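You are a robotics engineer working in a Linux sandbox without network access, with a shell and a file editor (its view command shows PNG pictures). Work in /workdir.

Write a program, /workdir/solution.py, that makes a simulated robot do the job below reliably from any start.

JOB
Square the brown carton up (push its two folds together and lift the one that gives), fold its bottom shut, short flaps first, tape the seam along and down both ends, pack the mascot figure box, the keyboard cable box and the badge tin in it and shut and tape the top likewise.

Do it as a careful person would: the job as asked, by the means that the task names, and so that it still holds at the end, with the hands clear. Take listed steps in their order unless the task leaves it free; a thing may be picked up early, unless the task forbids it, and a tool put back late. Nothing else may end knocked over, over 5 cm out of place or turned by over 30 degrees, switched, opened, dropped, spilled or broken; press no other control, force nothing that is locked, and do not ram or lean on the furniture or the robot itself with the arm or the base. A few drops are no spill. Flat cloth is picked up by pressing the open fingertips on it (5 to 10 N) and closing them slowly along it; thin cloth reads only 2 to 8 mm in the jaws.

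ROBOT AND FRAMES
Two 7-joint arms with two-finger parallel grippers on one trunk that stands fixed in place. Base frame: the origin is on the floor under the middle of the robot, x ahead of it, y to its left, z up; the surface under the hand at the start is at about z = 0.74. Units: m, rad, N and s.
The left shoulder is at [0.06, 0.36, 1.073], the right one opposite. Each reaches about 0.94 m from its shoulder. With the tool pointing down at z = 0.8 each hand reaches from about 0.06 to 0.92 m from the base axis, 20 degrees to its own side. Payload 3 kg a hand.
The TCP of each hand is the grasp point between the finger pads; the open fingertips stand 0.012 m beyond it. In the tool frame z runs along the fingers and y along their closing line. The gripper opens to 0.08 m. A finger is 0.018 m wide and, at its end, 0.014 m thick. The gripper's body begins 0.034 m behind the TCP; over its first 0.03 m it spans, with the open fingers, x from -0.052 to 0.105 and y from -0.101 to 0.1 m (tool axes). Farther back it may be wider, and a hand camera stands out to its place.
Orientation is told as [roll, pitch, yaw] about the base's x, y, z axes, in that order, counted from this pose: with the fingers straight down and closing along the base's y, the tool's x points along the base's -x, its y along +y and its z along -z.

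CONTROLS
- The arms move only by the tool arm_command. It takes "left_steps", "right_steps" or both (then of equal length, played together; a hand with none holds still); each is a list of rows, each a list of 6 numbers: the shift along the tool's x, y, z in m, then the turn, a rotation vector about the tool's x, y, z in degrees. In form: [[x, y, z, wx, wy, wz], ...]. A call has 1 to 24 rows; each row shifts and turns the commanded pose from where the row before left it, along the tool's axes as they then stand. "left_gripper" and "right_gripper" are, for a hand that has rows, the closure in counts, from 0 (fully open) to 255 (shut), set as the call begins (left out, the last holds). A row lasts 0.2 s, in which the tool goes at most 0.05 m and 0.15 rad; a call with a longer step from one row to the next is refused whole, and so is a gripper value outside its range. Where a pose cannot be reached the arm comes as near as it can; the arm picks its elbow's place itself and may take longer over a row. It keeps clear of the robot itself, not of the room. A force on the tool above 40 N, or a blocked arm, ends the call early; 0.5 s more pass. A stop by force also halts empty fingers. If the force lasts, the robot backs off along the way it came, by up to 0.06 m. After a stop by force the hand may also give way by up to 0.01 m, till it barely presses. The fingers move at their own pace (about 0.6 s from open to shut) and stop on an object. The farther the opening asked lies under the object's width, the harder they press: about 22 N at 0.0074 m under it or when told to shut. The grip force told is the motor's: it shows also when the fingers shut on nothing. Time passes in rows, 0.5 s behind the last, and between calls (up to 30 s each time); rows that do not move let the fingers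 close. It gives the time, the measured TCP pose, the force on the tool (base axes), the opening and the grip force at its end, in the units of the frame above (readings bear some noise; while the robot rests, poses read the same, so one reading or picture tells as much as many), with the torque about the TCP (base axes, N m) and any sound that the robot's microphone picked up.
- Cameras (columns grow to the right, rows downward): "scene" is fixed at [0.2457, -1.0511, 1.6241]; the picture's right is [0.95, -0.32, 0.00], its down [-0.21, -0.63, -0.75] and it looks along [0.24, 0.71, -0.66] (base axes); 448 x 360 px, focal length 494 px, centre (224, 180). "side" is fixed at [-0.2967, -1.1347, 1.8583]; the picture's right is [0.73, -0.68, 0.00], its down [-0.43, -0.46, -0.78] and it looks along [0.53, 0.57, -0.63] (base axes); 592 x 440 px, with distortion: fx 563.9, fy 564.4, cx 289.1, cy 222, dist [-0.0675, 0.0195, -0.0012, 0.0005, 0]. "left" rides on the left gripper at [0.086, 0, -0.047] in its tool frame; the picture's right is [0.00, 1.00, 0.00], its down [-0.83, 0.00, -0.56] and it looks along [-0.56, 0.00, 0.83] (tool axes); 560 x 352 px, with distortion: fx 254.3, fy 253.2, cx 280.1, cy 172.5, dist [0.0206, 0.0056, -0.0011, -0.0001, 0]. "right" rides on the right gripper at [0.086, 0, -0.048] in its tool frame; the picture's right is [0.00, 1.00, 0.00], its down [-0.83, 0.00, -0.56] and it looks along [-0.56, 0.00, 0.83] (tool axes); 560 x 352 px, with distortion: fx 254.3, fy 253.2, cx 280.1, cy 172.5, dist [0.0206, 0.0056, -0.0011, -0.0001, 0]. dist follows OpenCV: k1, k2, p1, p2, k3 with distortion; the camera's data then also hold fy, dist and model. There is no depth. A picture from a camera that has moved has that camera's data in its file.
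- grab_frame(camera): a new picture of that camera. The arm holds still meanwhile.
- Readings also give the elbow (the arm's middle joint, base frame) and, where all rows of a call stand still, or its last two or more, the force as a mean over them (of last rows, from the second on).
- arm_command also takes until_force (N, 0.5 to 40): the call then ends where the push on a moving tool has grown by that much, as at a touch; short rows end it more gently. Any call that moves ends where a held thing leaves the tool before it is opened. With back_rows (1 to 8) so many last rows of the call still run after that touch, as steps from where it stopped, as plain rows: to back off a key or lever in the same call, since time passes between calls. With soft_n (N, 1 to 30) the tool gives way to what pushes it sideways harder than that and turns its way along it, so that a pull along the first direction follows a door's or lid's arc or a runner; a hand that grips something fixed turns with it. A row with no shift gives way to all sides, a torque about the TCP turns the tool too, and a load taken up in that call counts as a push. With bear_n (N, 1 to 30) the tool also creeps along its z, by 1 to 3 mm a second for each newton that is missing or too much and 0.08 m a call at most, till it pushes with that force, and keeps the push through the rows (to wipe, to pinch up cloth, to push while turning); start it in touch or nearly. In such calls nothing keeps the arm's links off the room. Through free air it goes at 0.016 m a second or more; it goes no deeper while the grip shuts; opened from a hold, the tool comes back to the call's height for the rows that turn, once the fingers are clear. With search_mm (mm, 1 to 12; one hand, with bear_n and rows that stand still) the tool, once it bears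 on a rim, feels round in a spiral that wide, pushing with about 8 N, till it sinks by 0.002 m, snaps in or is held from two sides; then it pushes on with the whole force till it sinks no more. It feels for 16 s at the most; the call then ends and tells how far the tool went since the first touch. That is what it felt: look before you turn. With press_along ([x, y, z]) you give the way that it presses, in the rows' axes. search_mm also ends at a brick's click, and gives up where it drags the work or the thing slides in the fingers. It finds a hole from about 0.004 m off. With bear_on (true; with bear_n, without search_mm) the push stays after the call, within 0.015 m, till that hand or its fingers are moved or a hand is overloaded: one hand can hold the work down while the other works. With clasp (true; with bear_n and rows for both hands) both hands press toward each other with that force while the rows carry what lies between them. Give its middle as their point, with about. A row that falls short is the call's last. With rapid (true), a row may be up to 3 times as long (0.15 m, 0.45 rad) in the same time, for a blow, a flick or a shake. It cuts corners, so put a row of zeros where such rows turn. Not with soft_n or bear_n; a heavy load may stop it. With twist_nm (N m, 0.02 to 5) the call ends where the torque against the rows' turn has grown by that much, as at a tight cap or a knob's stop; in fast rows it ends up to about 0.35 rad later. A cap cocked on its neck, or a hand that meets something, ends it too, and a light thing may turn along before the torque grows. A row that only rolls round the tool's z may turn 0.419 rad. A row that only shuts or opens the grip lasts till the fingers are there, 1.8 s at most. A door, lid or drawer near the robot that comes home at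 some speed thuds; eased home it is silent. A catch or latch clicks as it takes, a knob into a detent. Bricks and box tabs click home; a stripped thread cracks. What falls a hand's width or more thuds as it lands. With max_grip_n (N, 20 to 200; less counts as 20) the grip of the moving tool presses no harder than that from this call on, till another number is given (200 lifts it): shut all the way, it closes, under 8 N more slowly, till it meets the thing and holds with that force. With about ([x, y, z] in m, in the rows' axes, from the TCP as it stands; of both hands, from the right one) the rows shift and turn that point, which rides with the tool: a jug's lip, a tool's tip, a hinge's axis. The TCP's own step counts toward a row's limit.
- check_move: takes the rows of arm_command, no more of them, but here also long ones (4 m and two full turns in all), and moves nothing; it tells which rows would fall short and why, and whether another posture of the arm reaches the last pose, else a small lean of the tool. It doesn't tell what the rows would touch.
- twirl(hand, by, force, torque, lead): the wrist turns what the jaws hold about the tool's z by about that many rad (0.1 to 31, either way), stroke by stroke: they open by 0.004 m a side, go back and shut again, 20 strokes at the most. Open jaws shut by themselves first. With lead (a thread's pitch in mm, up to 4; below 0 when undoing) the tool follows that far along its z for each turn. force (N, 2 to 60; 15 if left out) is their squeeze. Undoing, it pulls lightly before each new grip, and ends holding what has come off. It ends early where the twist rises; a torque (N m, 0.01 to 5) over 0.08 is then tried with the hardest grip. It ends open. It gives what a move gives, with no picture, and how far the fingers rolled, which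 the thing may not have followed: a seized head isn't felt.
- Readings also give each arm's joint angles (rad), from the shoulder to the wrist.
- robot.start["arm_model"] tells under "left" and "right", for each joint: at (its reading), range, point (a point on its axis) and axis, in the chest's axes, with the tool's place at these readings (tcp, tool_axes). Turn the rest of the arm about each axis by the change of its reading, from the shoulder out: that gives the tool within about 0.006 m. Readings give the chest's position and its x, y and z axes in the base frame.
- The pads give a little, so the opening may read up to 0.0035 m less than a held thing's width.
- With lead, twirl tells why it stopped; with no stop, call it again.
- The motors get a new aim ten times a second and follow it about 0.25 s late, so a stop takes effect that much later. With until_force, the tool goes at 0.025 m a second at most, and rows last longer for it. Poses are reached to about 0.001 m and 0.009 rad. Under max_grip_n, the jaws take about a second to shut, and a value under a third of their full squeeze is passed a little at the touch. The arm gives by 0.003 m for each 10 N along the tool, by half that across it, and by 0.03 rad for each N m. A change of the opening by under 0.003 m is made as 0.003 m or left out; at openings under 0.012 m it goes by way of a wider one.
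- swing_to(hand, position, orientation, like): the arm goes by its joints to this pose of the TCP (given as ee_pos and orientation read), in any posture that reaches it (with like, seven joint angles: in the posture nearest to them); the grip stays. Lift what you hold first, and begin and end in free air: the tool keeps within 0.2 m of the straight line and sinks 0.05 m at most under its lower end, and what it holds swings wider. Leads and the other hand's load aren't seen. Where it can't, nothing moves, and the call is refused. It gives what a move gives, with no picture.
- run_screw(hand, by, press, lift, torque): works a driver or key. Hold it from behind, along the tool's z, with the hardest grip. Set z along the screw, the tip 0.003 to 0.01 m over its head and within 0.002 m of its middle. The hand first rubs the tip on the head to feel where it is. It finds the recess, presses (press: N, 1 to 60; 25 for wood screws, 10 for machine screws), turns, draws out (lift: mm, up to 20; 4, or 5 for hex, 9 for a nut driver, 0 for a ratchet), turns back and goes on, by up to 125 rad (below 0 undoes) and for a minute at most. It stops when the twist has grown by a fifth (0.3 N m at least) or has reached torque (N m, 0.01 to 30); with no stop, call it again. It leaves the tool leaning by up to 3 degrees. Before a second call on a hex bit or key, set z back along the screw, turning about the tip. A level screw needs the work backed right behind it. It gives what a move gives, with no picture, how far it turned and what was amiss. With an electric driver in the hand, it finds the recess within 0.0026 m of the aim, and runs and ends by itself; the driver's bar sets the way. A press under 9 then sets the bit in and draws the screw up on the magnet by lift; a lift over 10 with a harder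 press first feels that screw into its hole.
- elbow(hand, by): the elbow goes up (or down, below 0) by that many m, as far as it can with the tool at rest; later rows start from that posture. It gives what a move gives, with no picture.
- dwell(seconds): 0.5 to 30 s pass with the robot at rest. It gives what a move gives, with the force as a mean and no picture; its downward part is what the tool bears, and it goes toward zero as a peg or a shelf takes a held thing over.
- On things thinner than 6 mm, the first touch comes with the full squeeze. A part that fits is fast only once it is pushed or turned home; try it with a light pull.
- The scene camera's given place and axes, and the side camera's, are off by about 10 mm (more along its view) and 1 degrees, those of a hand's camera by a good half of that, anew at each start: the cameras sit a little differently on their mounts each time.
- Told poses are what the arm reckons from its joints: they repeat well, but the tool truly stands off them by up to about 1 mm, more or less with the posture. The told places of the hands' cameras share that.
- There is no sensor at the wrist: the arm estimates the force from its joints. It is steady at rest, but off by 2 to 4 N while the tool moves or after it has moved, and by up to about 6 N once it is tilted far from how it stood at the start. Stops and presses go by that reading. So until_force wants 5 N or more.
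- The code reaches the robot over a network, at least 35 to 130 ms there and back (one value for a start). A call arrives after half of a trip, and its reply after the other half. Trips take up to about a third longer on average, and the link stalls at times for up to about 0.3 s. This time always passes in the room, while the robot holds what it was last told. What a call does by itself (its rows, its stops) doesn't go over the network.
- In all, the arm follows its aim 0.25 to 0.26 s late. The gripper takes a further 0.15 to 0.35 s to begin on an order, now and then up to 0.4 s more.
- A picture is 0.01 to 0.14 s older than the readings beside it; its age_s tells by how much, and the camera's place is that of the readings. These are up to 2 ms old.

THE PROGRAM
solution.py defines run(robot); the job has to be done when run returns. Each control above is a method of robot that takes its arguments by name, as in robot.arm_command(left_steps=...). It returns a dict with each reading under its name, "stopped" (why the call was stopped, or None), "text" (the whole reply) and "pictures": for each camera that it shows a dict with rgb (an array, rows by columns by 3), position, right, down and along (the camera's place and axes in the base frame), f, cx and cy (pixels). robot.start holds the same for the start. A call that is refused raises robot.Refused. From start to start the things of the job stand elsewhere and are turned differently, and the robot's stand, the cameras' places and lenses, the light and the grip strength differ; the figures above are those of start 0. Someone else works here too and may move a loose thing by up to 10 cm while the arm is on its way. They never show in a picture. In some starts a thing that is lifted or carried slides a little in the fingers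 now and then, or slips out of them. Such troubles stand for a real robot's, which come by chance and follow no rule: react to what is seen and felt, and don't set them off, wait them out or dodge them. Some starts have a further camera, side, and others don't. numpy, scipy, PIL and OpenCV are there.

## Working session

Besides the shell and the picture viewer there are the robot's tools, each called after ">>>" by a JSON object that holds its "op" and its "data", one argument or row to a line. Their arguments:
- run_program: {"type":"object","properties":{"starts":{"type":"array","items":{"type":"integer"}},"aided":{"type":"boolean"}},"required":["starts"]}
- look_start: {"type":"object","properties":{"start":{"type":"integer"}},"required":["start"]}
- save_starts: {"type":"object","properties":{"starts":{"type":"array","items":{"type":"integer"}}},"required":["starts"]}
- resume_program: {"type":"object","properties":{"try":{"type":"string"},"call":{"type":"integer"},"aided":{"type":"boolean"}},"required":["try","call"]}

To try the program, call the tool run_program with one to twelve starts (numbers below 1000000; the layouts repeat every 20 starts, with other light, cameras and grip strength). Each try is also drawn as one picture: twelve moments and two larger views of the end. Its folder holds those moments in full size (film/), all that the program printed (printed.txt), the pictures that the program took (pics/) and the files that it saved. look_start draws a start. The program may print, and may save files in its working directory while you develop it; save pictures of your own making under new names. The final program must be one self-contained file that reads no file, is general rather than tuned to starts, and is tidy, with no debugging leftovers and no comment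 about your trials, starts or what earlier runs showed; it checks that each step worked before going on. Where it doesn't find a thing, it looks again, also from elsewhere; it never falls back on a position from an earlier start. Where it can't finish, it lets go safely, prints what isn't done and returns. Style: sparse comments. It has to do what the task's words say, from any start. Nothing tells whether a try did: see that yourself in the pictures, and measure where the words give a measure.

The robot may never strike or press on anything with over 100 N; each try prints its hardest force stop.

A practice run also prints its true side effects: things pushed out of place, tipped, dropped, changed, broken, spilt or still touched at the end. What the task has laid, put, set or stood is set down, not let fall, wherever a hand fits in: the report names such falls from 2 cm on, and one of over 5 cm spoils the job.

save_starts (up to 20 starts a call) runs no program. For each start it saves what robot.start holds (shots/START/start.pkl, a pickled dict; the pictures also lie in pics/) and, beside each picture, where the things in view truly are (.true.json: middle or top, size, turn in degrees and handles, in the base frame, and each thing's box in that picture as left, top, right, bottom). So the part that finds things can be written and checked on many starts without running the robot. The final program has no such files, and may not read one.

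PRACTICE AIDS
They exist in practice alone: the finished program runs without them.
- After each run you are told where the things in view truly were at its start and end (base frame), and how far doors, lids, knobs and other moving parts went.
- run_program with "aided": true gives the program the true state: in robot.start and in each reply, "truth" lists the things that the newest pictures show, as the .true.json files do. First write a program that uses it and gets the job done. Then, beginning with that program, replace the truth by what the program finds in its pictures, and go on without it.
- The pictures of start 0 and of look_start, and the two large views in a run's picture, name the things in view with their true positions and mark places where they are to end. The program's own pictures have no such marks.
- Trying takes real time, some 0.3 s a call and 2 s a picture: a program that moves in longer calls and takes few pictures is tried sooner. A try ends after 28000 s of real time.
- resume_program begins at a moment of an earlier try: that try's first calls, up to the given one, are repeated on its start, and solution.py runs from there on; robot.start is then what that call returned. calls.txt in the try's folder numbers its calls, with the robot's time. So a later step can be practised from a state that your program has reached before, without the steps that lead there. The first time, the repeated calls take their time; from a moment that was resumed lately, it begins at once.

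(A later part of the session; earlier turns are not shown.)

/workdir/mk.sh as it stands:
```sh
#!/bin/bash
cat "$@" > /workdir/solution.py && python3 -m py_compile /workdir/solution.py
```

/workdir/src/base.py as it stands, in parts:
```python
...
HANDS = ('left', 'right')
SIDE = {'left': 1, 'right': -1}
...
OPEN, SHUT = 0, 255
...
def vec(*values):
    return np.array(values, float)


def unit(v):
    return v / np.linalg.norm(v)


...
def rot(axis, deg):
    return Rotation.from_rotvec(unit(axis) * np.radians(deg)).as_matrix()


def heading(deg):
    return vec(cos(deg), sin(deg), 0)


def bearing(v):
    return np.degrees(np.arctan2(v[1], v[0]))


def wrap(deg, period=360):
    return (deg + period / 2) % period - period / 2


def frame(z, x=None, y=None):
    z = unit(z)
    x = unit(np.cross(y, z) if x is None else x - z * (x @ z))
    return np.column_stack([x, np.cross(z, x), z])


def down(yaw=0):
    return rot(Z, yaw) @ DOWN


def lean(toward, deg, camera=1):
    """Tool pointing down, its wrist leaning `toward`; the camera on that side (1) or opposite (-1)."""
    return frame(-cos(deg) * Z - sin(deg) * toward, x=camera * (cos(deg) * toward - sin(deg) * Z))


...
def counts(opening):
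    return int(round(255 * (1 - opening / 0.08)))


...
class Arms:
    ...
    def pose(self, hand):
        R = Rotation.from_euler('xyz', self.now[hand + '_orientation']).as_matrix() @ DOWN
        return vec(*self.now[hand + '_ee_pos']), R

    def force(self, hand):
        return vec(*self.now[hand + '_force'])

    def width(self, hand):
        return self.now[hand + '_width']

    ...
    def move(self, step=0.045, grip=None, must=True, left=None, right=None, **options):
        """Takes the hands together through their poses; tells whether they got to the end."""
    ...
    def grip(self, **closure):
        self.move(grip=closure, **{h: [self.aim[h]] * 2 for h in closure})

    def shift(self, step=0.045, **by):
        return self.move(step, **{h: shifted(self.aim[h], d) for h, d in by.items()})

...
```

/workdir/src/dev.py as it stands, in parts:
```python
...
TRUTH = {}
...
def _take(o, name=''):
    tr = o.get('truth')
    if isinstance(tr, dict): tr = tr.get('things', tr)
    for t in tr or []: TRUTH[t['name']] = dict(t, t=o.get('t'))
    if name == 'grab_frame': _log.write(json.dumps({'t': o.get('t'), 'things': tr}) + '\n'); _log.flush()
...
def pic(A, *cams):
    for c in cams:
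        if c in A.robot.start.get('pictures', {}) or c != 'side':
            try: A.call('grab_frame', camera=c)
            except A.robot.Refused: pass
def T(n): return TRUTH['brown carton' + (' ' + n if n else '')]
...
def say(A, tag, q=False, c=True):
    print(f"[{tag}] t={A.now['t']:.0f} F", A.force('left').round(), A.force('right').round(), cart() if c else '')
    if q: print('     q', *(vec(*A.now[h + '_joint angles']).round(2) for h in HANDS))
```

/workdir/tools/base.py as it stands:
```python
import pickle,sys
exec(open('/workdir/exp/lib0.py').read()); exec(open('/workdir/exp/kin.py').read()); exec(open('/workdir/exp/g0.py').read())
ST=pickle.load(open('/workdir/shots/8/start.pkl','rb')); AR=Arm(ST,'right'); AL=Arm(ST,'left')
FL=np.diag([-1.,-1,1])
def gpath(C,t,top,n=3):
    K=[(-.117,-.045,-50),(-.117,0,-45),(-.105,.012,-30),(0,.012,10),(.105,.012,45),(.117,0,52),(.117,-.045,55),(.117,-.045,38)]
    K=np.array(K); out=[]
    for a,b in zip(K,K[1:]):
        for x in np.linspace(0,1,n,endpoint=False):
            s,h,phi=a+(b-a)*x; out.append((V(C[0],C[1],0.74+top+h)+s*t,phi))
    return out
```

View /workdir/v/a.png

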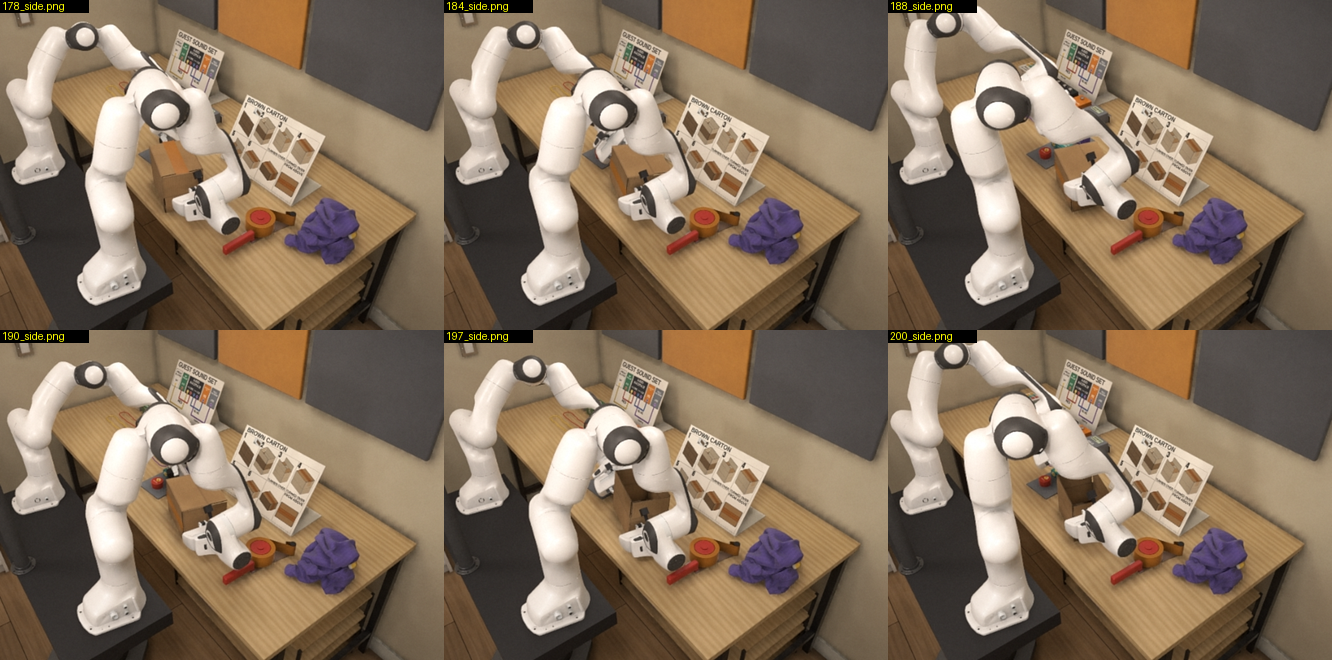

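```bash
cd /workdir; cat > exp/p1.py <<'E'
def run(robot):
    A = Arms(robot); _take(robot.start)
    C = vec(0.4865, -0.1705, 0); e = heading(73.4); f = np.cross(e, Z); B = np.array([e, f, Z])
    for h, s in SIDE.items():
        A.move(**{h: (A.aim[h][0] + 0.15 * Z + s * 0.05 * Y, down(s * 60))})
        A.move(**{h: (vec(0.45, -0.15 + s * 0.35, 1.12), down(0))}, grip={h: OPEN})
    pic(A, 'side', 'left')
    RP = frame(-Z, y=e)
    def item(n):
        t = TRUTH[n]; print(n, (B @ (vec(*t['centre']) - C) * 1000).round(), t['yaw'], t['tilt'], A.now.get('heard'))
    def take(n, along=0):
        t = TRUTH[n]; u = heading(t['yaw']); R = frame(-Z, x=-u * np.sign(u @ vec(1, -1, 0)))
        p = vec(*t['centre']) + along * R[:, 0]; p[2] = t['foot_top_z'][1] - 0.004
        A.move(left=[(p + 0.25 * Z, R), (p + 0.03 * Z, R)], grip={'left': OPEN}); A.move(left=(p, R), step=0.015); A.grip(left=SHUT); A.move(left=(p + 0.22 * Z, R)); say(A, n, q=True, c=False); print(A.width('left'))
    take('badge tin')
    A.move(left=[(C + 0.06 * e + 1.0 * Z, RP), (C + 0.06 * e + 0.889 * Z, RP)]); say(A, 'over'); item('badge tin'); A.grip(left=OPEN); print(A.heard); pic(A, 'left'); item('badge tin'); A.shift(left=0.12 * Z)
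    take('keyboard cable box', 0.035)
    P = C - 0.0767 * f + 0.045 * f
    A.move(left=[(P + 1.0 * Z, RP), (P + 0.9 * Z, RP)]); 
    ok = A.move(left=(P + 0.80 * Z, RP), step=0.005, until_force=6, must=False); say(A, 'in'); print(A.pose('left')[0]); pic(A, 'side', 'left'); item('keyboard cable box'); A.grip(left=OPEN); print(A.heard); pic(A, 'left'); item('keyboard cable box'); A.shift(left=0.2 * Z); pic(A, 'left')
E
./mk.sh src/base.py src/dev.py exp/p1.py
```

```text
(no output)
```

>>> {"op": "resume_program", "data": {
  "try": "042_start8",
  "call": 158,
  "aided": true
}}

```text
start 8: the program ran to its end; ended at 287 s after 24 calls; force stops 0; side effects: prize cable was dropped, not set down; prize tin was dropped, not set down; keyboard cable box was let fall 10 cm into its place; badge tin was let fall 11 cm into its place; picture: runs/043_start8/film.png
truly, at the start (base frame, m): mascot figure box middle [0.667, 0.139, 0.767], turned -80.0 degrees; brown carton inside top [0.367, -0.13, 0.818], turned -76.0 degrees; keyboard cable box middle [0.573, 0.13, 0.762], turned -84.0 degrees; badge tin middle [0.478, 0.12, 0.761], turned -84.0 degrees; prize board middle [0.573, 0.13, 0.743], turned -84.0 degrees; brown carton back top flap middle [0.533, -0.243, 0.751], turned to 0.0 degrees (shut 90.0, open 0.0); brown carton back wall middle [0.447, -0.264, 0.751], turned to 178.0 degrees (shut 90.0, open 0.0); brown carton left top flap middle [0.485, -0.069, 0.748], turned to 0.0 degrees (shut 90.0, open 0.0); purple lead middle [0.605, 0.345, 0.743]; brown carton front top flap middle [0.496, -0.097, 0.742], turned to 0.0 degrees (shut 90.0, open 0.0); brown carton back bottom flap middle [0.361, -0.286, 0.751], turned to 0.0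 degrees (shut 90.0, open 0.0); brown carton right bottom flap middle [0.372, -0.314, 0.744], turned to -0.0 degrees (shut 90.0, open 0.0); brown carton left wall middle [0.403, -0.09, 0.748], turned to 2.0 degrees (shut 90.0, open 0.0); blue lead middle [0.684, 0.345, 0.743]; red tape gun middle [0.513, -0.494, 0.769], turned 0.0 degrees; carton leaflet middle [0.805, -0.258, 0.873], turned -87.0 degrees
truly, at the end (base frame, m): brown carton middle [0.563, -0.174, 0.792], turned -107.0 degrees; mascot figure box middle [0.667, 0.139, 0.767], turned -80.0 degrees; brown carton inside top [0.49, -0.151, 0.748], turned -107.0 degrees; keyboard cable box middle [0.492, -0.165, 0.762], turned -16.0 degrees; badge tin middle [0.503, -0.112, 0.762], turned -17.0 degrees; brown carton back top flap middle [0.417, -0.131, 0.881], turned to 1.1 degrees (shut 90.0, open 0.0); brown carton right top flap middle [0.458, -0.255, 0.877], turned to -0.1 degrees (shut 90.0, open 0.0); brown carton front top flap middle [0.563, -0.174, 0.881], turned to 1.3 degrees (shut 90.0, open 0.0); brown carton left top flap middle [0.522, -0.05, 0.877], turned to -1.5 degrees (shut 90.0, open 0.0); brown carton back wall middle [0.416, -0.131, 0.792], turned to 91.1 degrees (shut 90.0, open 0.0); brown carton right wall middle [0.458, -0.255, 0.792], turned to 88.9 degrees (shut 90.0, open 0.0); brown carton left wall middle [0.521, -0.051, 0.792], turned to 88.9 degrees (shut 90.0, open 0.0); brown carton right bottom flap middle [0.469, -0.218, 0.746], turned to 89.7 degrees (shut 90.0, open 0.0); brown carton back bottom flap middle [0.452, -0.142, 0.742], turned to 90.1 degrees (shut 90.0, open 0.0); brown carton front bottom flap middle [0.527, -0.163, 0.742], turned to 90.0 degrees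 (shut 90.0, open 0.0); brown carton left bottom flap middle [0.511, -0.087, 0.746], turned to 89.7 degrees (shut 90.0, open 0.0)
truly, parts that move: brown carton back top flap turns from 90 (shut) to 0 (open) degrees: 0 at the start, 0 to 1.4 on the way, 1.1 at the end; brown carton back wall turns from 90 (shut) to 0 (open) degrees: 178 at the start, 91.1 to 178 on the way, 91.1 at the end; brown carton left top flap turns from 90 (shut) to 0 (open) degrees: 0 at the start, -1.5 to 0.2 on the way, -1.5 at the end; brown carton front top flap turns from 90 (shut) to 0 (open) degrees: 0 at the start, 0 to 5 on the way, 1.3 at the end; brown carton back bottom flap turns from 90 (shut) to 0 (open) degrees: 0 at the start, 0 to 90.3 on the way, 90.1 at the end; brown carton right bottom flap turns from 90 (shut) to 0 (open) degrees: -0 at the start, -0 to 90 on the way, 89.7 at the end; brown carton left wall turns from 90 (shut) to 0 (open) degrees: 2 at the start, 2 to 88.9 on the way, 88.9 at the end; brown carton left bottom flap turns from 90 (shut) to 0 (open) degrees: 90 at the start, 89.7 to 90 on the way, 89.7 at the end
[badge tin] t=264 F [-1. -1. -2.] [ 0. -0.  2.] 
     q [ 0.14 -0.1   0.34  2.4   0.04  0.84 -1.09] [-0.26 -0.44 -0.08  2.39 -0.03  1.19 -0.31]
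0.0531
[over] t=267 F [-3.  0. -1.] [ 1.  1. -2.] C[0.561, -0.187, 0.792] -107.0 90 backB=90 backT=1 backW=91 frontB=90 frontT=1 leftB=90 leftT=-2 leftW=89 rightB=90 rightT=0 rightW=89
badge tin [ 59.  -1. 879.] -17.0 0 None
thud
badge tin [ 60.  -2. 762.] -17.0 0 thud
[keyboard cable box] t=278 F [-2.  0. -0.] [ 1.  2. -1.] 
     q [ 0.03  0.09  0.34  2.18 -0.03  0.88 -1.08] [-0.26 -0.44 -0.08  2.39 -0.03  1.19 -0.31]
0.0485
[in] t=283 F [-1. -2.  1.] [ 0.  2. -1.] C[0.563, -0.174, 0.792] -107.0 90 backB=90 backT=1 backW=91 frontB=90 frontT=1 leftB=90 leftT=-2 leftW=89 rightB=90 rightT=-0 rightW=89
[ 0.457 -0.162  0.879]
keyboard cable box [ -1.   4. 867.] -17.0 1 None
thudthud
keyboard cable box [  7.   4. 762.] -16.0 5 thud
```

```bash
cd /workdir
cat > exp/p2.py <<'E'
def box():
    l, r = vec(*T('left wall')['centre']), vec(*T('right wall')['centre']); c = (l + r) / 2; c[2] = 0
    e = heading(wrap(T('')['yaw'] - 90, 180) + 90); e = unit(l - r); e = e * np.sign(e[1])
    return c, e, np.cross(e, Z)
def run(robot):
    A = Arms(robot); _take(robot.start)
    for h, s in SIDE.items():
        A.move(**{h: (A.aim[h][0] + 0.15 * Z + s * 0.02 * Y, down(s * 60))})
        A.move(**{h: (vec(0.45, -0.15 + s * 0.35, 1.12), down(0))}, grip={h: SHUT})
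    A.move(left=(vec(0.47, -0.17, 1.0), down(-17))); pic(A, 'left', 'side')
    for beta, tau, h, s in ((0, 0, 40, 0), (0, 0, 52, 0), (0, 0, 64, 0), (20, 0, 22, 0), (20, 0, 36, 0), (30, 0, 22, 0), (20, 22, 30, 20), (20, -22, 30, -20)):
        C, e, f = box(); B = np.array([e, f, Z])
        R = rot(f, -tau) @ rot(e, beta) @ frame(-Z, y=e)
        P = C + (h / 1000 - 0.0767) * f + s / 1000 * e
        A.move(left=[(P + 0.94 * Z, R), (P + 0.905 * Z, R)])
        ok = A.move(left=(P + 0.78 * Z, R), step=0.005, until_force=6, must=False)
        C2, e2, _ = box()
        print((beta, tau, h, s), 'tcp', (B @ (A.pose('left')[0] - C - 0.747 * Z) * 1000).round(), 'F', (B @ A.force('left')).round(), 'dC', (B @ (C2 - C) * 1000).round(), round(bearing(e2) - bearing(e), 1), T('')['tilt'], [T(k + ' top flap')['now'] for k in ('back', 'front', 'left', 'right')])
        pic(A, 'side')
        A.move(left=(P + 0.94 * Z, R))
    pic(A, 'scene')
E
./mk.sh src/base.py src/dev.py exp/p2.py
```

```text
(no output)
```

>>> {"op": "resume_program", "data": {
  "try": "042_start8",
  "call": 158,
  "aided": true
}}

```text
start 8: the program crashed; ended at 300 s after 25 calls; force stops 1, the hardest at 40 N; side effects: prize carton left top is still touched; picture: runs/044_start8/film.png
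truly, at the start (base frame, m): mascot figure box middle [0.667, 0.139, 0.767], turned -80.0 degrees; brown carton inside top [0.367, -0.13, 0.818], turned -76.0 degrees; keyboard cable box middle [0.573, 0.13, 0.762], turned -84.0 degrees; badge tin middle [0.478, 0.12, 0.761], turned -84.0 degrees; prize board middle [0.573, 0.13, 0.743], turned -84.0 degrees; brown carton back top flap middle [0.533, -0.243, 0.751], turned to 0.0 degrees (shut 90.0, open 0.0); brown carton back wall middle [0.447, -0.264, 0.751], turned to 178.0 degrees (shut 90.0, open 0.0); brown carton left top flap middle [0.485, -0.069, 0.748], turned to 0.0 degrees (shut 90.0, open 0.0); purple lead middle [0.605, 0.345, 0.743]; brown carton front top flap middle [0.496, -0.097, 0.742], turned to 0.0 degrees (shut 90.0, open 0.0); brown carton back bottom flap middle [0.361, -0.286, 0.751], turned to 0.0 degrees (shut 90.0, open 0.0); brown carton right bottom flap middle [0.372, -0.314, 0.744], turned to -0.0 degrees (shut 90.0, open 0.0); brown carton left wall middle [0.403, -0.09, 0.748], turned to 2.0 degrees (shut 90.0, open 0.0); blue lead middle [0.684, 0.345, 0.743]; red tape gun middle [0.513, -0.494, 0.769], turned 0.0 degrees; carton leaflet middle [0.805, -0.258, 0.873], turned -87.0 degrees
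truly, at the end (base frame, m): brown carton middle [0.561, -0.19, 0.792], turned -107.0 degrees; mascot figure box middle [0.667, 0.139, 0.767], turned -80.0 degrees; brown carton inside top [0.487, -0.168, 0.748], turned -107.0 degrees; keyboard cable box middle [0.573, 0.13, 0.762], turned -84.0 degrees; badge tin middle [0.486, 0.136, 0.761], turned -88.0 degrees; brown carton back top flap middle [0.414, -0.149, 0.881], turned to 1.0 degrees (shut 90.0, open 0.0); brown carton left top flap middle [0.517, -0.068, 0.877], turned to 1.5 degrees (shut 90.0, open 0.0); brown carton front top flap middle [0.56, -0.19, 0.881], turned to 1.3 degrees (shut 90.0, open 0.0); brown carton back wall middle [0.413, -0.149, 0.792], turned to 91.1 degrees (shut 90.0, open 0.0); brown carton right top flap middle [0.457, -0.272, 0.877], turned to 0.1 degrees (shut 90.0, open 0.0); brown carton left wall middle [0.517, -0.067, 0.792], turned to 88.9 degrees (shut 90.0, open 0.0); brown carton back bottom flap middle [0.45, -0.16, 0.742], turned to 90.1 degrees (shut 90.0, open 0.0); brown carton right wall middle [0.457, -0.272, 0.792], turned to 88.9 degrees (shut 90.0, open 0.0); brown carton left bottom flap middle [0.507, -0.104, 0.746], turned to 89.9 degrees (shut 90.0, open 0.0); brown carton front bottom flap middle [0.524, -0.179, 0.742], turned to 90.2 degrees (shut 90.0, open 0.0); brown carton right bottom flap middle [0.467, -0.235, 0.746], turned to 89.9 degrees (shut 90.0, open 0.0)
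truly, parts that move: brown carton back top flap turns from 90 (shut) to 0 (open) degrees: 0 at the start, 0 to 1.3 on the way, 1 at the end; brown carton back wall turns from 90 (shut) to 0 (open) degrees: 178 at the start, 91.1 to 178 on the way, 91.1 at the end; brown carton left top flap turns from 90 (shut) to 0 (open) degrees: 0 at the start, 0 to 1.5 on the way, 1.5 at the end; brown carton front top flap turns from 90 (shut) to 0 (open) degrees: 0 at the start, 0 to 1.3 on the way, 1.3 at the end; brown carton back bottom flap turns from 90 (shut) to 0 (open) degrees: 0 at the start, 0 to 90.1 on the way, 90.1 at the end; brown carton right bottom flap turns from 90 (shut) to 0 (open) degrees: -0 at the start, -0 to 89.9 on the way, 89.9 at the end; brown carton left wall turns from 90 (shut) to 0 (open) degrees: 2 at the start, 2 to 88.9 on the way, 88.9 at the end; brown carton right top flap turns from 90 (shut) to 0 (open) degrees: 0.1 at the start, 0.1 to 0.1 on the way, 0.1 at the end
(0, 0, 40, 0) tcp [ -1. -36.  87.] F [-1. -2.  3.] dC [0. 0. 0.] 0.0 90 [1.2, 1.3, 0.2, 0.1]
(0, 0, 52, 0) tcp [  0. -25.  92.] F [-1. -1.  1.] dC [0. 0. 0.] 0.0 90 [1.1, 1.3, 0.2, 0.1]
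(0, 0, 64, 0) tcp [  0. -12.  97.] F [-0. -1.  0.] dC [ 1. -0.  0.] 0.0 90 [1.3, 1.3, 0.2, 0.1]
(20, 0, 22, 0) tcp [ -1. -55.  79.] F [-1. -1.  0.] dC [0. 0. 0.] 0.0 90 [1.1, 1.3, 0.2, 0.1]
(20, 0, 36, 0) tcp [ -0. -41.  79.] F [ 1. -2.  2.] dC [0. 0. 0.] 0.0 90 [1.1, 1.3, 0.2, 0.1]
(30, 0, 22, 0) tcp [  1. -55.  75.] F [ 2. -2.  1.] dC [0. 0. 0.] 0.0 90 [1.0, 1.3, 0.2, 0.1]
Traceback (most recent call last):
  File "solution.py", line 211, in run
    A.move(left=[(P + 0.94 * Z, R), (P + 0.905 * Z, R)])
    ~~~~~~^^^^^^^^^^^^^^^^^^^^^^^^^^^^^^^^^^^^^^^^^^^^^^
  File "solution.py", line 149, in move
    raise Trouble(why)
<run_path>.Trouble: stopped in row 5 (left hand): the force on the tool passed its limit at 40 N (the readings are from after the stop); the commanded pose is now the measured one
```

```bash
cd /workdir
cat > exp/p3.py <<'E'
def box():
    l, r = vec(*T('left wall')['centre']), vec(*T('right wall')['centre']); c = (l + r) / 2; c[2] = 0
    e = unit(l - r); e = e * np.sign(e[1])
    return c, e, np.cross(e, Z)
def run(robot):
    A = Arms(robot); _take(robot.start)
    for h, s in SIDE.items():
        A.move(**{h: (A.aim[h][0] + 0.15 * Z + s * 0.02 * Y, down(s * 60))})
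        A.move(**{h: (vec(0.45, -0.15 + s * 0.35, 1.12), down(0))}, grip={h: OPEN})
    pic(A, 'side', 'left')
    def item(n):
        C, e, f = box(); B = np.array([e, f, Z])
        t = TRUTH[n]; print('  ', n, (B @ (vec(*t['centre']) - C - 0.747 * Z) * 1000).round(), round(t['yaw'] - bearing(f)), t['tilt'], 'z', t['foot_top_z'], A.heard)
    for n, gam, deep, tau, s in (('mascot figure box', 24, 0.011, -20, -0.019), ('keyboard cable box', 24, 0.008, 20, 0.019), ('badge tin', -18, 0.002, -20, -0.019)):
        t = TRUTH[n]; u = heading(t['yaw']); u = u * np.sign(u @ vec(-1, -1, 0))
        R = lean(u, gam)
        p = vec(*t['centre']) + (0 if 'tin' in n else t['size'][0] / 2 - 0.013) * u; p[2] = t['foot_top_z'][1] - deep
        A.move(left=[(p + 0.25 * Z, R), (p + 0.04 * Z, R)], grip={'left': counts(0.072)}); A.move(left=(p, R), step=0.015); A.grip(left=SHUT); pic(A, 'side')
        A.move(left=(p + 0.27 * Z, R)); pic(A, 'left'); say(A, n, q=True, c=False); item(n)
        C, e, f = box(); B = np.array([e, f, Z])
        R = rot(f, tau) @ rot(e, 18) @ frame(-Z, y=e)
        P = C + (0.038 - 0.0767) * f + s * e
        A.move(left=[(P + 1.03 * Z, R), (P + 0.99 * Z, R)]); pic(A, 'left'); item(n)
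        ok = A.move(left=(P + 0.80 * Z, R), step=0.005, until_force=6, must=False)
        C2, e2, _ = box()
        print('tcp', (B @ (A.pose('left')[0] - C - 0.747 * Z) * 1000).round(), 'F', (B @ A.force('left')).round(), 'dC', (B @ (C2 - C) * 1000).round(), round(bearing(e2) - bearing(e), 1), T('')['tilt'], [T(k + ' top flap')['now'] for k in ('back', 'front', 'left', 'right')])
        pic(A, 'left'); item(n)
        A.grip(left=counts(0.068)); item(n)
        A.move(left=(P + 0.98 * Z, R)); A.move(left=(C + 1.02 * Z + 0.02 * f, rot(e, -25) @ frame(-Z, y=e))); pic(A, 'left'); item(n)
E
./mk.sh src/base.py src/dev.py exp/p3.py
```

```text
(no output)
```

>>> {"op": "resume_program", "data": {
  "try": "042_start8",
  "call": 158,
  "aided": true
}}

```text
start 8: the program crashed; ended at 289 s after 21 calls; force stops 0; side effects: prize carton left top is still touched; picture: runs/045_start8/film.png
truly, at the start (base frame, m): mascot figure box middle [0.667, 0.139, 0.767], turned -80.0 degrees; brown carton inside top [0.367, -0.13, 0.818], turned -76.0 degrees; keyboard cable box middle [0.573, 0.13, 0.762], turned -84.0 degrees; badge tin middle [0.478, 0.12, 0.761], turned -84.0 degrees; prize board middle [0.573, 0.13, 0.743], turned -84.0 degrees; brown carton back top flap middle [0.533, -0.243, 0.751], turned to 0.0 degrees (shut 90.0, open 0.0); brown carton back wall middle [0.447, -0.264, 0.751], turned to 178.0 degrees (shut 90.0, open 0.0); brown carton left top flap middle [0.485, -0.069, 0.748], turned to 0.0 degrees (shut 90.0, open 0.0); purple lead middle [0.605, 0.345, 0.743]; brown carton front top flap middle [0.496, -0.097, 0.742], turned to 0.0 degrees (shut 90.0, open 0.0); brown carton back bottom flap middle [0.361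, -0.286, 0.751], turned to 0.0 degrees (shut 90.0, open 0.0); brown carton right bottom flap middle [0.372, -0.314, 0.744], turned to -0.0 degrees (shut 90.0, open 0.0); brown carton left wall middle [0.403, -0.09, 0.748], turned to 2.0 degrees (shut 90.0, open 0.0); blue lead middle [0.684, 0.345, 0.743]; red tape gun middle [0.513, -0.494, 0.769], turned 0.0 degrees; carton leaflet middle [0.805, -0.258, 0.873], turned -87.0 degrees
truly, at the end (base frame, m): brown carton middle [0.561, -0.192, 0.792], turned -107.0 degrees; mascot figure box middle [0.464, -0.194, 0.768], turned 164.0 degrees; keyboard cable box middle [0.573, 0.13, 0.762], turned -84.0 degrees; badge tin middle [0.486, 0.136, 0.761], turned -88.0 degrees; prize board middle [0.573, 0.13, 0.743], turned -84.0 degrees; brown carton left wall middle [0.517, -0.068, 0.792], turned to 88.9 degrees (shut 90.0, open 0.0); brown carton left top flap middle [0.517, -0.07, 0.877], turned to 3.1 degrees (shut 90.0, open 0.0); brown carton left bottom flap middle [0.507, -0.105, 0.745], turned to 89.9 degrees (shut 90.0, open 0.0); brown carton front bottom flap middle [0.524, -0.181, 0.742], turned to 90.2 degrees (shut 90.0, open 0.0); brown carton back bottom flap middle [0.449, -0.161, 0.742], turned to 90.1 degrees (shut 90.0, open 0.0); brown carton back wall middle [0.413, -0.15, 0.792], turned to 91.1 degrees (shut 90.0, open 0.0); field recorder middle [0.83, 0.235, 0.77], turned -90.0 degrees; brown carton front top flap middle [0.56, -0.191, 0.881], turned to 1.3 degrees (shut 90.0, open 0.0); brown carton back top flap middle [0.414, -0.15, 0.881], turned to 1.1 degrees (shut 90.0, open 0.0); brown carton right top flap middle [0.457, -0.273, 0.877], turned to 0.1 degrees (shut 90.0, open 0.0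); brown carton right bottom flap middle [0.467, -0.237, 0.746], turned to 89.9 degrees (shut 90.0, open 0.0)
truly, parts that move: brown carton back top flap turns from 90 (shut) to 0 (open) degrees: 0 at the start, 0 to 1.1 on the way, 1.1 at the end; brown carton back wall turns from 90 (shut) to 0 (open) degrees: 178 at the start, 91.1 to 178 on the way, 91.1 at the end; brown carton left top flap turns from 90 (shut) to 0 (open) degrees: 0 at the start, 0 to 3.1 on the way, 3.1 at the end; brown carton front top flap turns from 90 (shut) to 0 (open) degrees: 0 at the start, 0 to 1.3 on the way, 1.3 at the end; brown carton back bottom flap turns from 90 (shut) to 0 (open) degrees: 0 at the start, 0 to 90.1 on the way, 90.1 at the end; brown carton right bottom flap turns from 90 (shut) to 0 (open) degrees: -0 at the start, -0 to 89.9 on the way, 89.9 at the end; brown carton left wall turns from 90 (shut) to 0 (open) degrees: 2 at the start, 2 to 88.9 on the way, 88.9 at the end; brown carton right top flap turns from 90 (shut) to 0 (open) degrees: 0.1 at the start, 0.1 to 0.1 on the way, 0.1 at the end
[mascot figure box] t=265 F [ 0.  1. -2.] [ 0. -0. -0.] 
     q [ 1.13  0.78 -0.96  1.3   0.24  1.52  1.99] [-0.26 -0.44 -0.07  2.39 -0.04  1.19 -0.31]
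   mascot figure box [349.  84. 290.] -64 0 z [1.016, 1.058] 
   mascot figure box [-31. -12. 210.] 163 46 z [0.899, 1.015] 
tcp [-20. -37.  90.] F [-0. -2. -1.] dC [0. 0. 0.] 0.3 90 [1.1, 1.3, 0.2, 0.1]
   mascot figure box [-33. -11.  57.] 162 45 z [0.746, 0.862] 
   mascot figure box [-33. -11.  57.] 163 45 z [0.746, 0.862] 
   mascot figure box [-29. -15.  21.] 181 8 z [0.744, 0.792] 
Traceback (most recent call last):
  File "solution.py", line 214, in run
    A.move(left=[(p + 0.25 * Z, R), (p + 0.04 * Z, R)], grip={'left': counts(0.072)}); A.move(left=(p, R), step=0.015); A.grip(left=SHUT); pic(A, 'side')
                                                                                       ~~~~~~^^^^^^^^^^^^^^^^^^^^^^^^^
  File "solution.py", line 149, in move
    raise Trouble(why)
<run_path>.Trouble: stopped in row 3 (left hand): the arm was blocked (forearm on something outside); the commanded pose is now the measured one
```

```bash
cd /workdir
sed -i 's/vec(-1, -1, 0)/vec(-1, 1, 0)/' exp/p3.py; ./mk.sh src/base.py src/dev.py exp/p3.py
```

```text
(no output)
```

>>> {"op": "resume_program", "data": {
  "try": "042_start8",
  "call": 158,
  "aided": true
}}

```text
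start 8: the program ran to its end; ended at 333 s after 47 calls; force stops 0; side effects: keyboard cable box was let fall 4 cm into its place; picture: runs/046_start8/film.png
truly, at the start (base frame, m): mascot figure box middle [0.667, 0.139, 0.767], turned -80.0 degrees; brown carton inside top [0.367, -0.13, 0.818], turned -76.0 degrees; keyboard cable box middle [0.573, 0.13, 0.762], turned -84.0 degrees; badge tin middle [0.478, 0.12, 0.761], turned -84.0 degrees; prize board middle [0.573, 0.13, 0.743], turned -84.0 degrees; brown carton back top flap middle [0.533, -0.243, 0.751], turned to 0.0 degrees (shut 90.0, open 0.0); brown carton back wall middle [0.447, -0.264, 0.751], turned to 178.0 degrees (shut 90.0, open 0.0); brown carton left top flap middle [0.485, -0.069, 0.748], turned to 0.0 degrees (shut 90.0, open 0.0); purple lead middle [0.605, 0.345, 0.743]; brown carton front top flap middle [0.496, -0.097, 0.742], turned to 0.0 degrees (shut 90.0, open 0.0); brown carton back bottom flap middle [0.361, -0.286, 0.751], turned to 0.0 degrees (shut 90.0, open 0.0); brown carton right bottom flap middle [0.372, -0.314, 0.744], turned to -0.0 degrees (shut 90.0, open 0.0); brown carton left wall middle [0.403, -0.09, 0.748], turned to 2.0 degrees (shut 90.0, open 0.0); blue lead middle [0.684, 0.345, 0.743]; red tape gun middle [0.513, -0.494, 0.769], turned 0.0 degrees; carton leaflet middle [0.805, -0.258, 0.873], turned -87.0 degrees
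truly, at the end (base frame, m): brown carton middle [0.559, -0.197, 0.792], turned -107.0 degrees; mascot figure box middle [0.463, -0.197, 0.768], turned -14.0 degrees; keyboard cable box middle [0.475, -0.137, 0.763], turned -16.0 degrees; badge tin middle [0.443, -0.185, 0.803], turned -17.0 degrees; brown carton front top flap middle [0.559, -0.197, 0.881], turned to 1.3 degrees (shut 90.0, open 0.0); brown carton back top flap middle [0.412, -0.156, 0.881], turned to 1.1 degrees (shut 90.0, open 0.0); brown carton left top flap middle [0.516, -0.073, 0.877], turned to -1.3 degrees (shut 90.0, open 0.0); brown carton right top flap middle [0.455, -0.28, 0.877], turned to -1.4 degrees (shut 90.0, open 0.0); brown carton back wall middle [0.411, -0.156, 0.792], turned to 91.1 degrees (shut 90.0, open 0.0); brown carton left wall middle [0.516, -0.074, 0.792], turned to 88.9 degrees (shut 90.0, open 0.0); brown carton right wall middle [0.455, -0.279, 0.792], turned to 88.9 degrees (shut 90.0, open 0.0); brown carton front bottom flap middle [0.523, -0.186, 0.742], turned to 90.1 degrees (shut 90.0, open 0.0); brown carton left bottom flap middle [0.506, -0.111, 0.746], turned to 89.8 degrees (shut 90.0, open 0.0); brown carton right bottom flap middle [0.465, -0.242, 0.746], turned to 89.8 degrees (shut 90.0, open 0.0); carton leaflet middle [0.805, -0.258, 0.873], turned -87.0 degrees; red tape gun middle [0.514, -0.492, 0.769], turned 0.0 degrees
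truly, parts that move: brown carton back top flap turns from 90 (shut) to 0 (open) degrees: 0 at the start, 0 to 1.2 on the way, 1.1 at the end; brown carton back wall turns from 90 (shut) to 0 (open) degrees: 178 at the start, 91.1 to 178 on the way, 91.1 at the end; brown carton left top flap turns from 90 (shut) to 0 (open) degrees: 0 at the start, -1.3 to 0.2 on the way, -1.3 at the end; brown carton front top flap turns from 90 (shut) to 0 (open) degrees: 0 at the start, 0 to 1.3 on the way, 1.3 at the end; brown carton back bottom flap turns from 90 (shut) to 0 (open) degrees: 0 at the start, 0 to 90.1 on the way, 90 at the end; brown carton right bottom flap turns from 90 (shut) to 0 (open) degrees: -0 at the start, -0 to 89.9 on the way, 89.8 at the end; brown carton left wall turns from 90 (shut) to 0 (open) degrees: 2 at the start, 2 to 88.9 on the way, 88.9 at the end; brown carton right top flap turns from 90 (shut) to 0 (open) degrees: 0.1 at the start, -3.1 to 0.1 on the way, -1.4 at the end
[mascot figure box] t=265 F [-0. -1. -3.] [ 1.  0. -2.] 
     q [-0.01  0.19  0.23  1.96  0.45  0.89 -1.45] [-0.26 -0.44 -0.08  2.39 -0.04  1.19 -0.32]
   mascot figure box [349.  83. 290.] -63 0 z [1.016, 1.058] 
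   mascot figure box [-31. -14. 210.] -17 46 z [0.898, 1.015] 
tcp [-20. -37.  89.] F [ 0. -2. -1.] dC [0. 0. 0.] 0.3 90 [1.1, 1.3, 0.2, 0.1]
   mascot figure box [-32. -14.  57.] -18 46 z [0.745, 0.862] 
   mascot figure box [-32. -13.  57.] -17 46 z [0.745, 0.862] 
   mascot figure box [-27. -15.  21.] 3 7 z [0.744, 0.792] 
[keyboard cable box] t=291 F [-2. -1. -3.] [1. 2. 1.] 
     q [ 0.22 -0.04  0.06  2.25  0.53  0.84 -1.54] [-0.26 -0.44 -0.08  2.39 -0.04  1.19 -0.32]
   keyboard cable box [312.  -4. 285.] -68 0 z [1.016, 1.048] 
   keyboard cable box [ 29. -17. 214.] 17 45 z [0.91, 1.012] 
tcp [ 19. -38.  86.] F [ 1. -1.  1.] dC [-5.  0.  0.] 0.0 90 [1.2, 1.3, -0.7, -3.1]
   keyboard cable box [ 34. -17.  57.] 17 45 z [0.753, 0.855] 
   keyboard cable box [ 35. -21.  16.] 1 0 z [0.747, 0.779] 
   keyboard cable box [ 35. -21.  16.] 1 0 z [0.747, 0.779] 
[badge tin] t=316 F [-2. -0. -2.] [ 2.  0. -1.] 
     q [ 0.32 -0.07  0.25  2.2  -0.26  1.2  -0.85] [-0.26 -0.44 -0.08  2.39 -0.04  1.19 -0.32]
   badge tin [299. -90. 284.] -71 0 z [1.016, 1.046] 
   badge tin [-23. -38. 232.] 0 20 z [0.955, 1.002] 
tcp [-20. -38.  86.] F [ 0. -2. -0.] dC [0. 0. 0.] 0.0 90 [1.1, 1.3, -1.3, -1.4]
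   badge tin [-24. -37.  74.] 0 20 z [0.798, 0.845] 
   badge tin [-20. -38.  56.] 0 7 z [0.785, 0.821] 
   badge tin [-20. -38.  56.] 0 7 z [0.785, 0.821]
```

```bash
cd /workdir
cat > src/sv.py <<'E'
CAMERA_AT = vec(0.086, 0, -0.0475)
CAMERA_AXES = np.column_stack([Y, unit(vec(-0.8264, 0, -0.563)), unit(vec(-0.563, 0, 0.8264))])


def viewing(eye, target, yaw):
    """Tool pose that puts its camera at eye, looking at target, the hand turned by yaw."""
    along = unit(target - eye)
    right = heading(yaw + 90)
    right = unit(right - along * (right @ along))
    R = np.column_stack([right, np.cross(along, right), along]) @ CAMERA_AXES.T
    return eye - R @ CAMERA_AT, R
E
cat > exp/s1.py <<'E'
SURVEY = (((0.36, 0.22, 1.20), (0.60, 0.20), 0), ((0.45, 0.12, 1.16), (0.52, 0.30), 50), ((0.50, 0.24, 1.20), (0.50, 0.20), 0),
          ((0.48, 0.40, 1.16), (0.56, 0.20), -50), ((0.60, 0.42, 1.18), (0.52, 0.16), -100))
def run(robot):
    A = Arms(robot); _take(robot.start)
    A.move(grip={h: OPEN for h in HANDS}, **{h: (vec(*A.aim[h][0][:2], max(1.1, A.aim[h][0][2])), A.aim[h][1]) for h in HANDS})
    for eye, at, yaw in SURVEY:
        A.move(**{h: viewing(vec(eye[0], s * eye[1] - 0.12 + s * 0.08, eye[2]), vec(at[0], s * at[1] - 0.12 - s * 0.04, 0.74), s * yaw) for h, s in SIDE.items()})
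        pic(A, 'left', 'right')
E
./mk.sh src/base.py src/dev.py src/sv.py exp/s1.py
```

```text
(no output)
```

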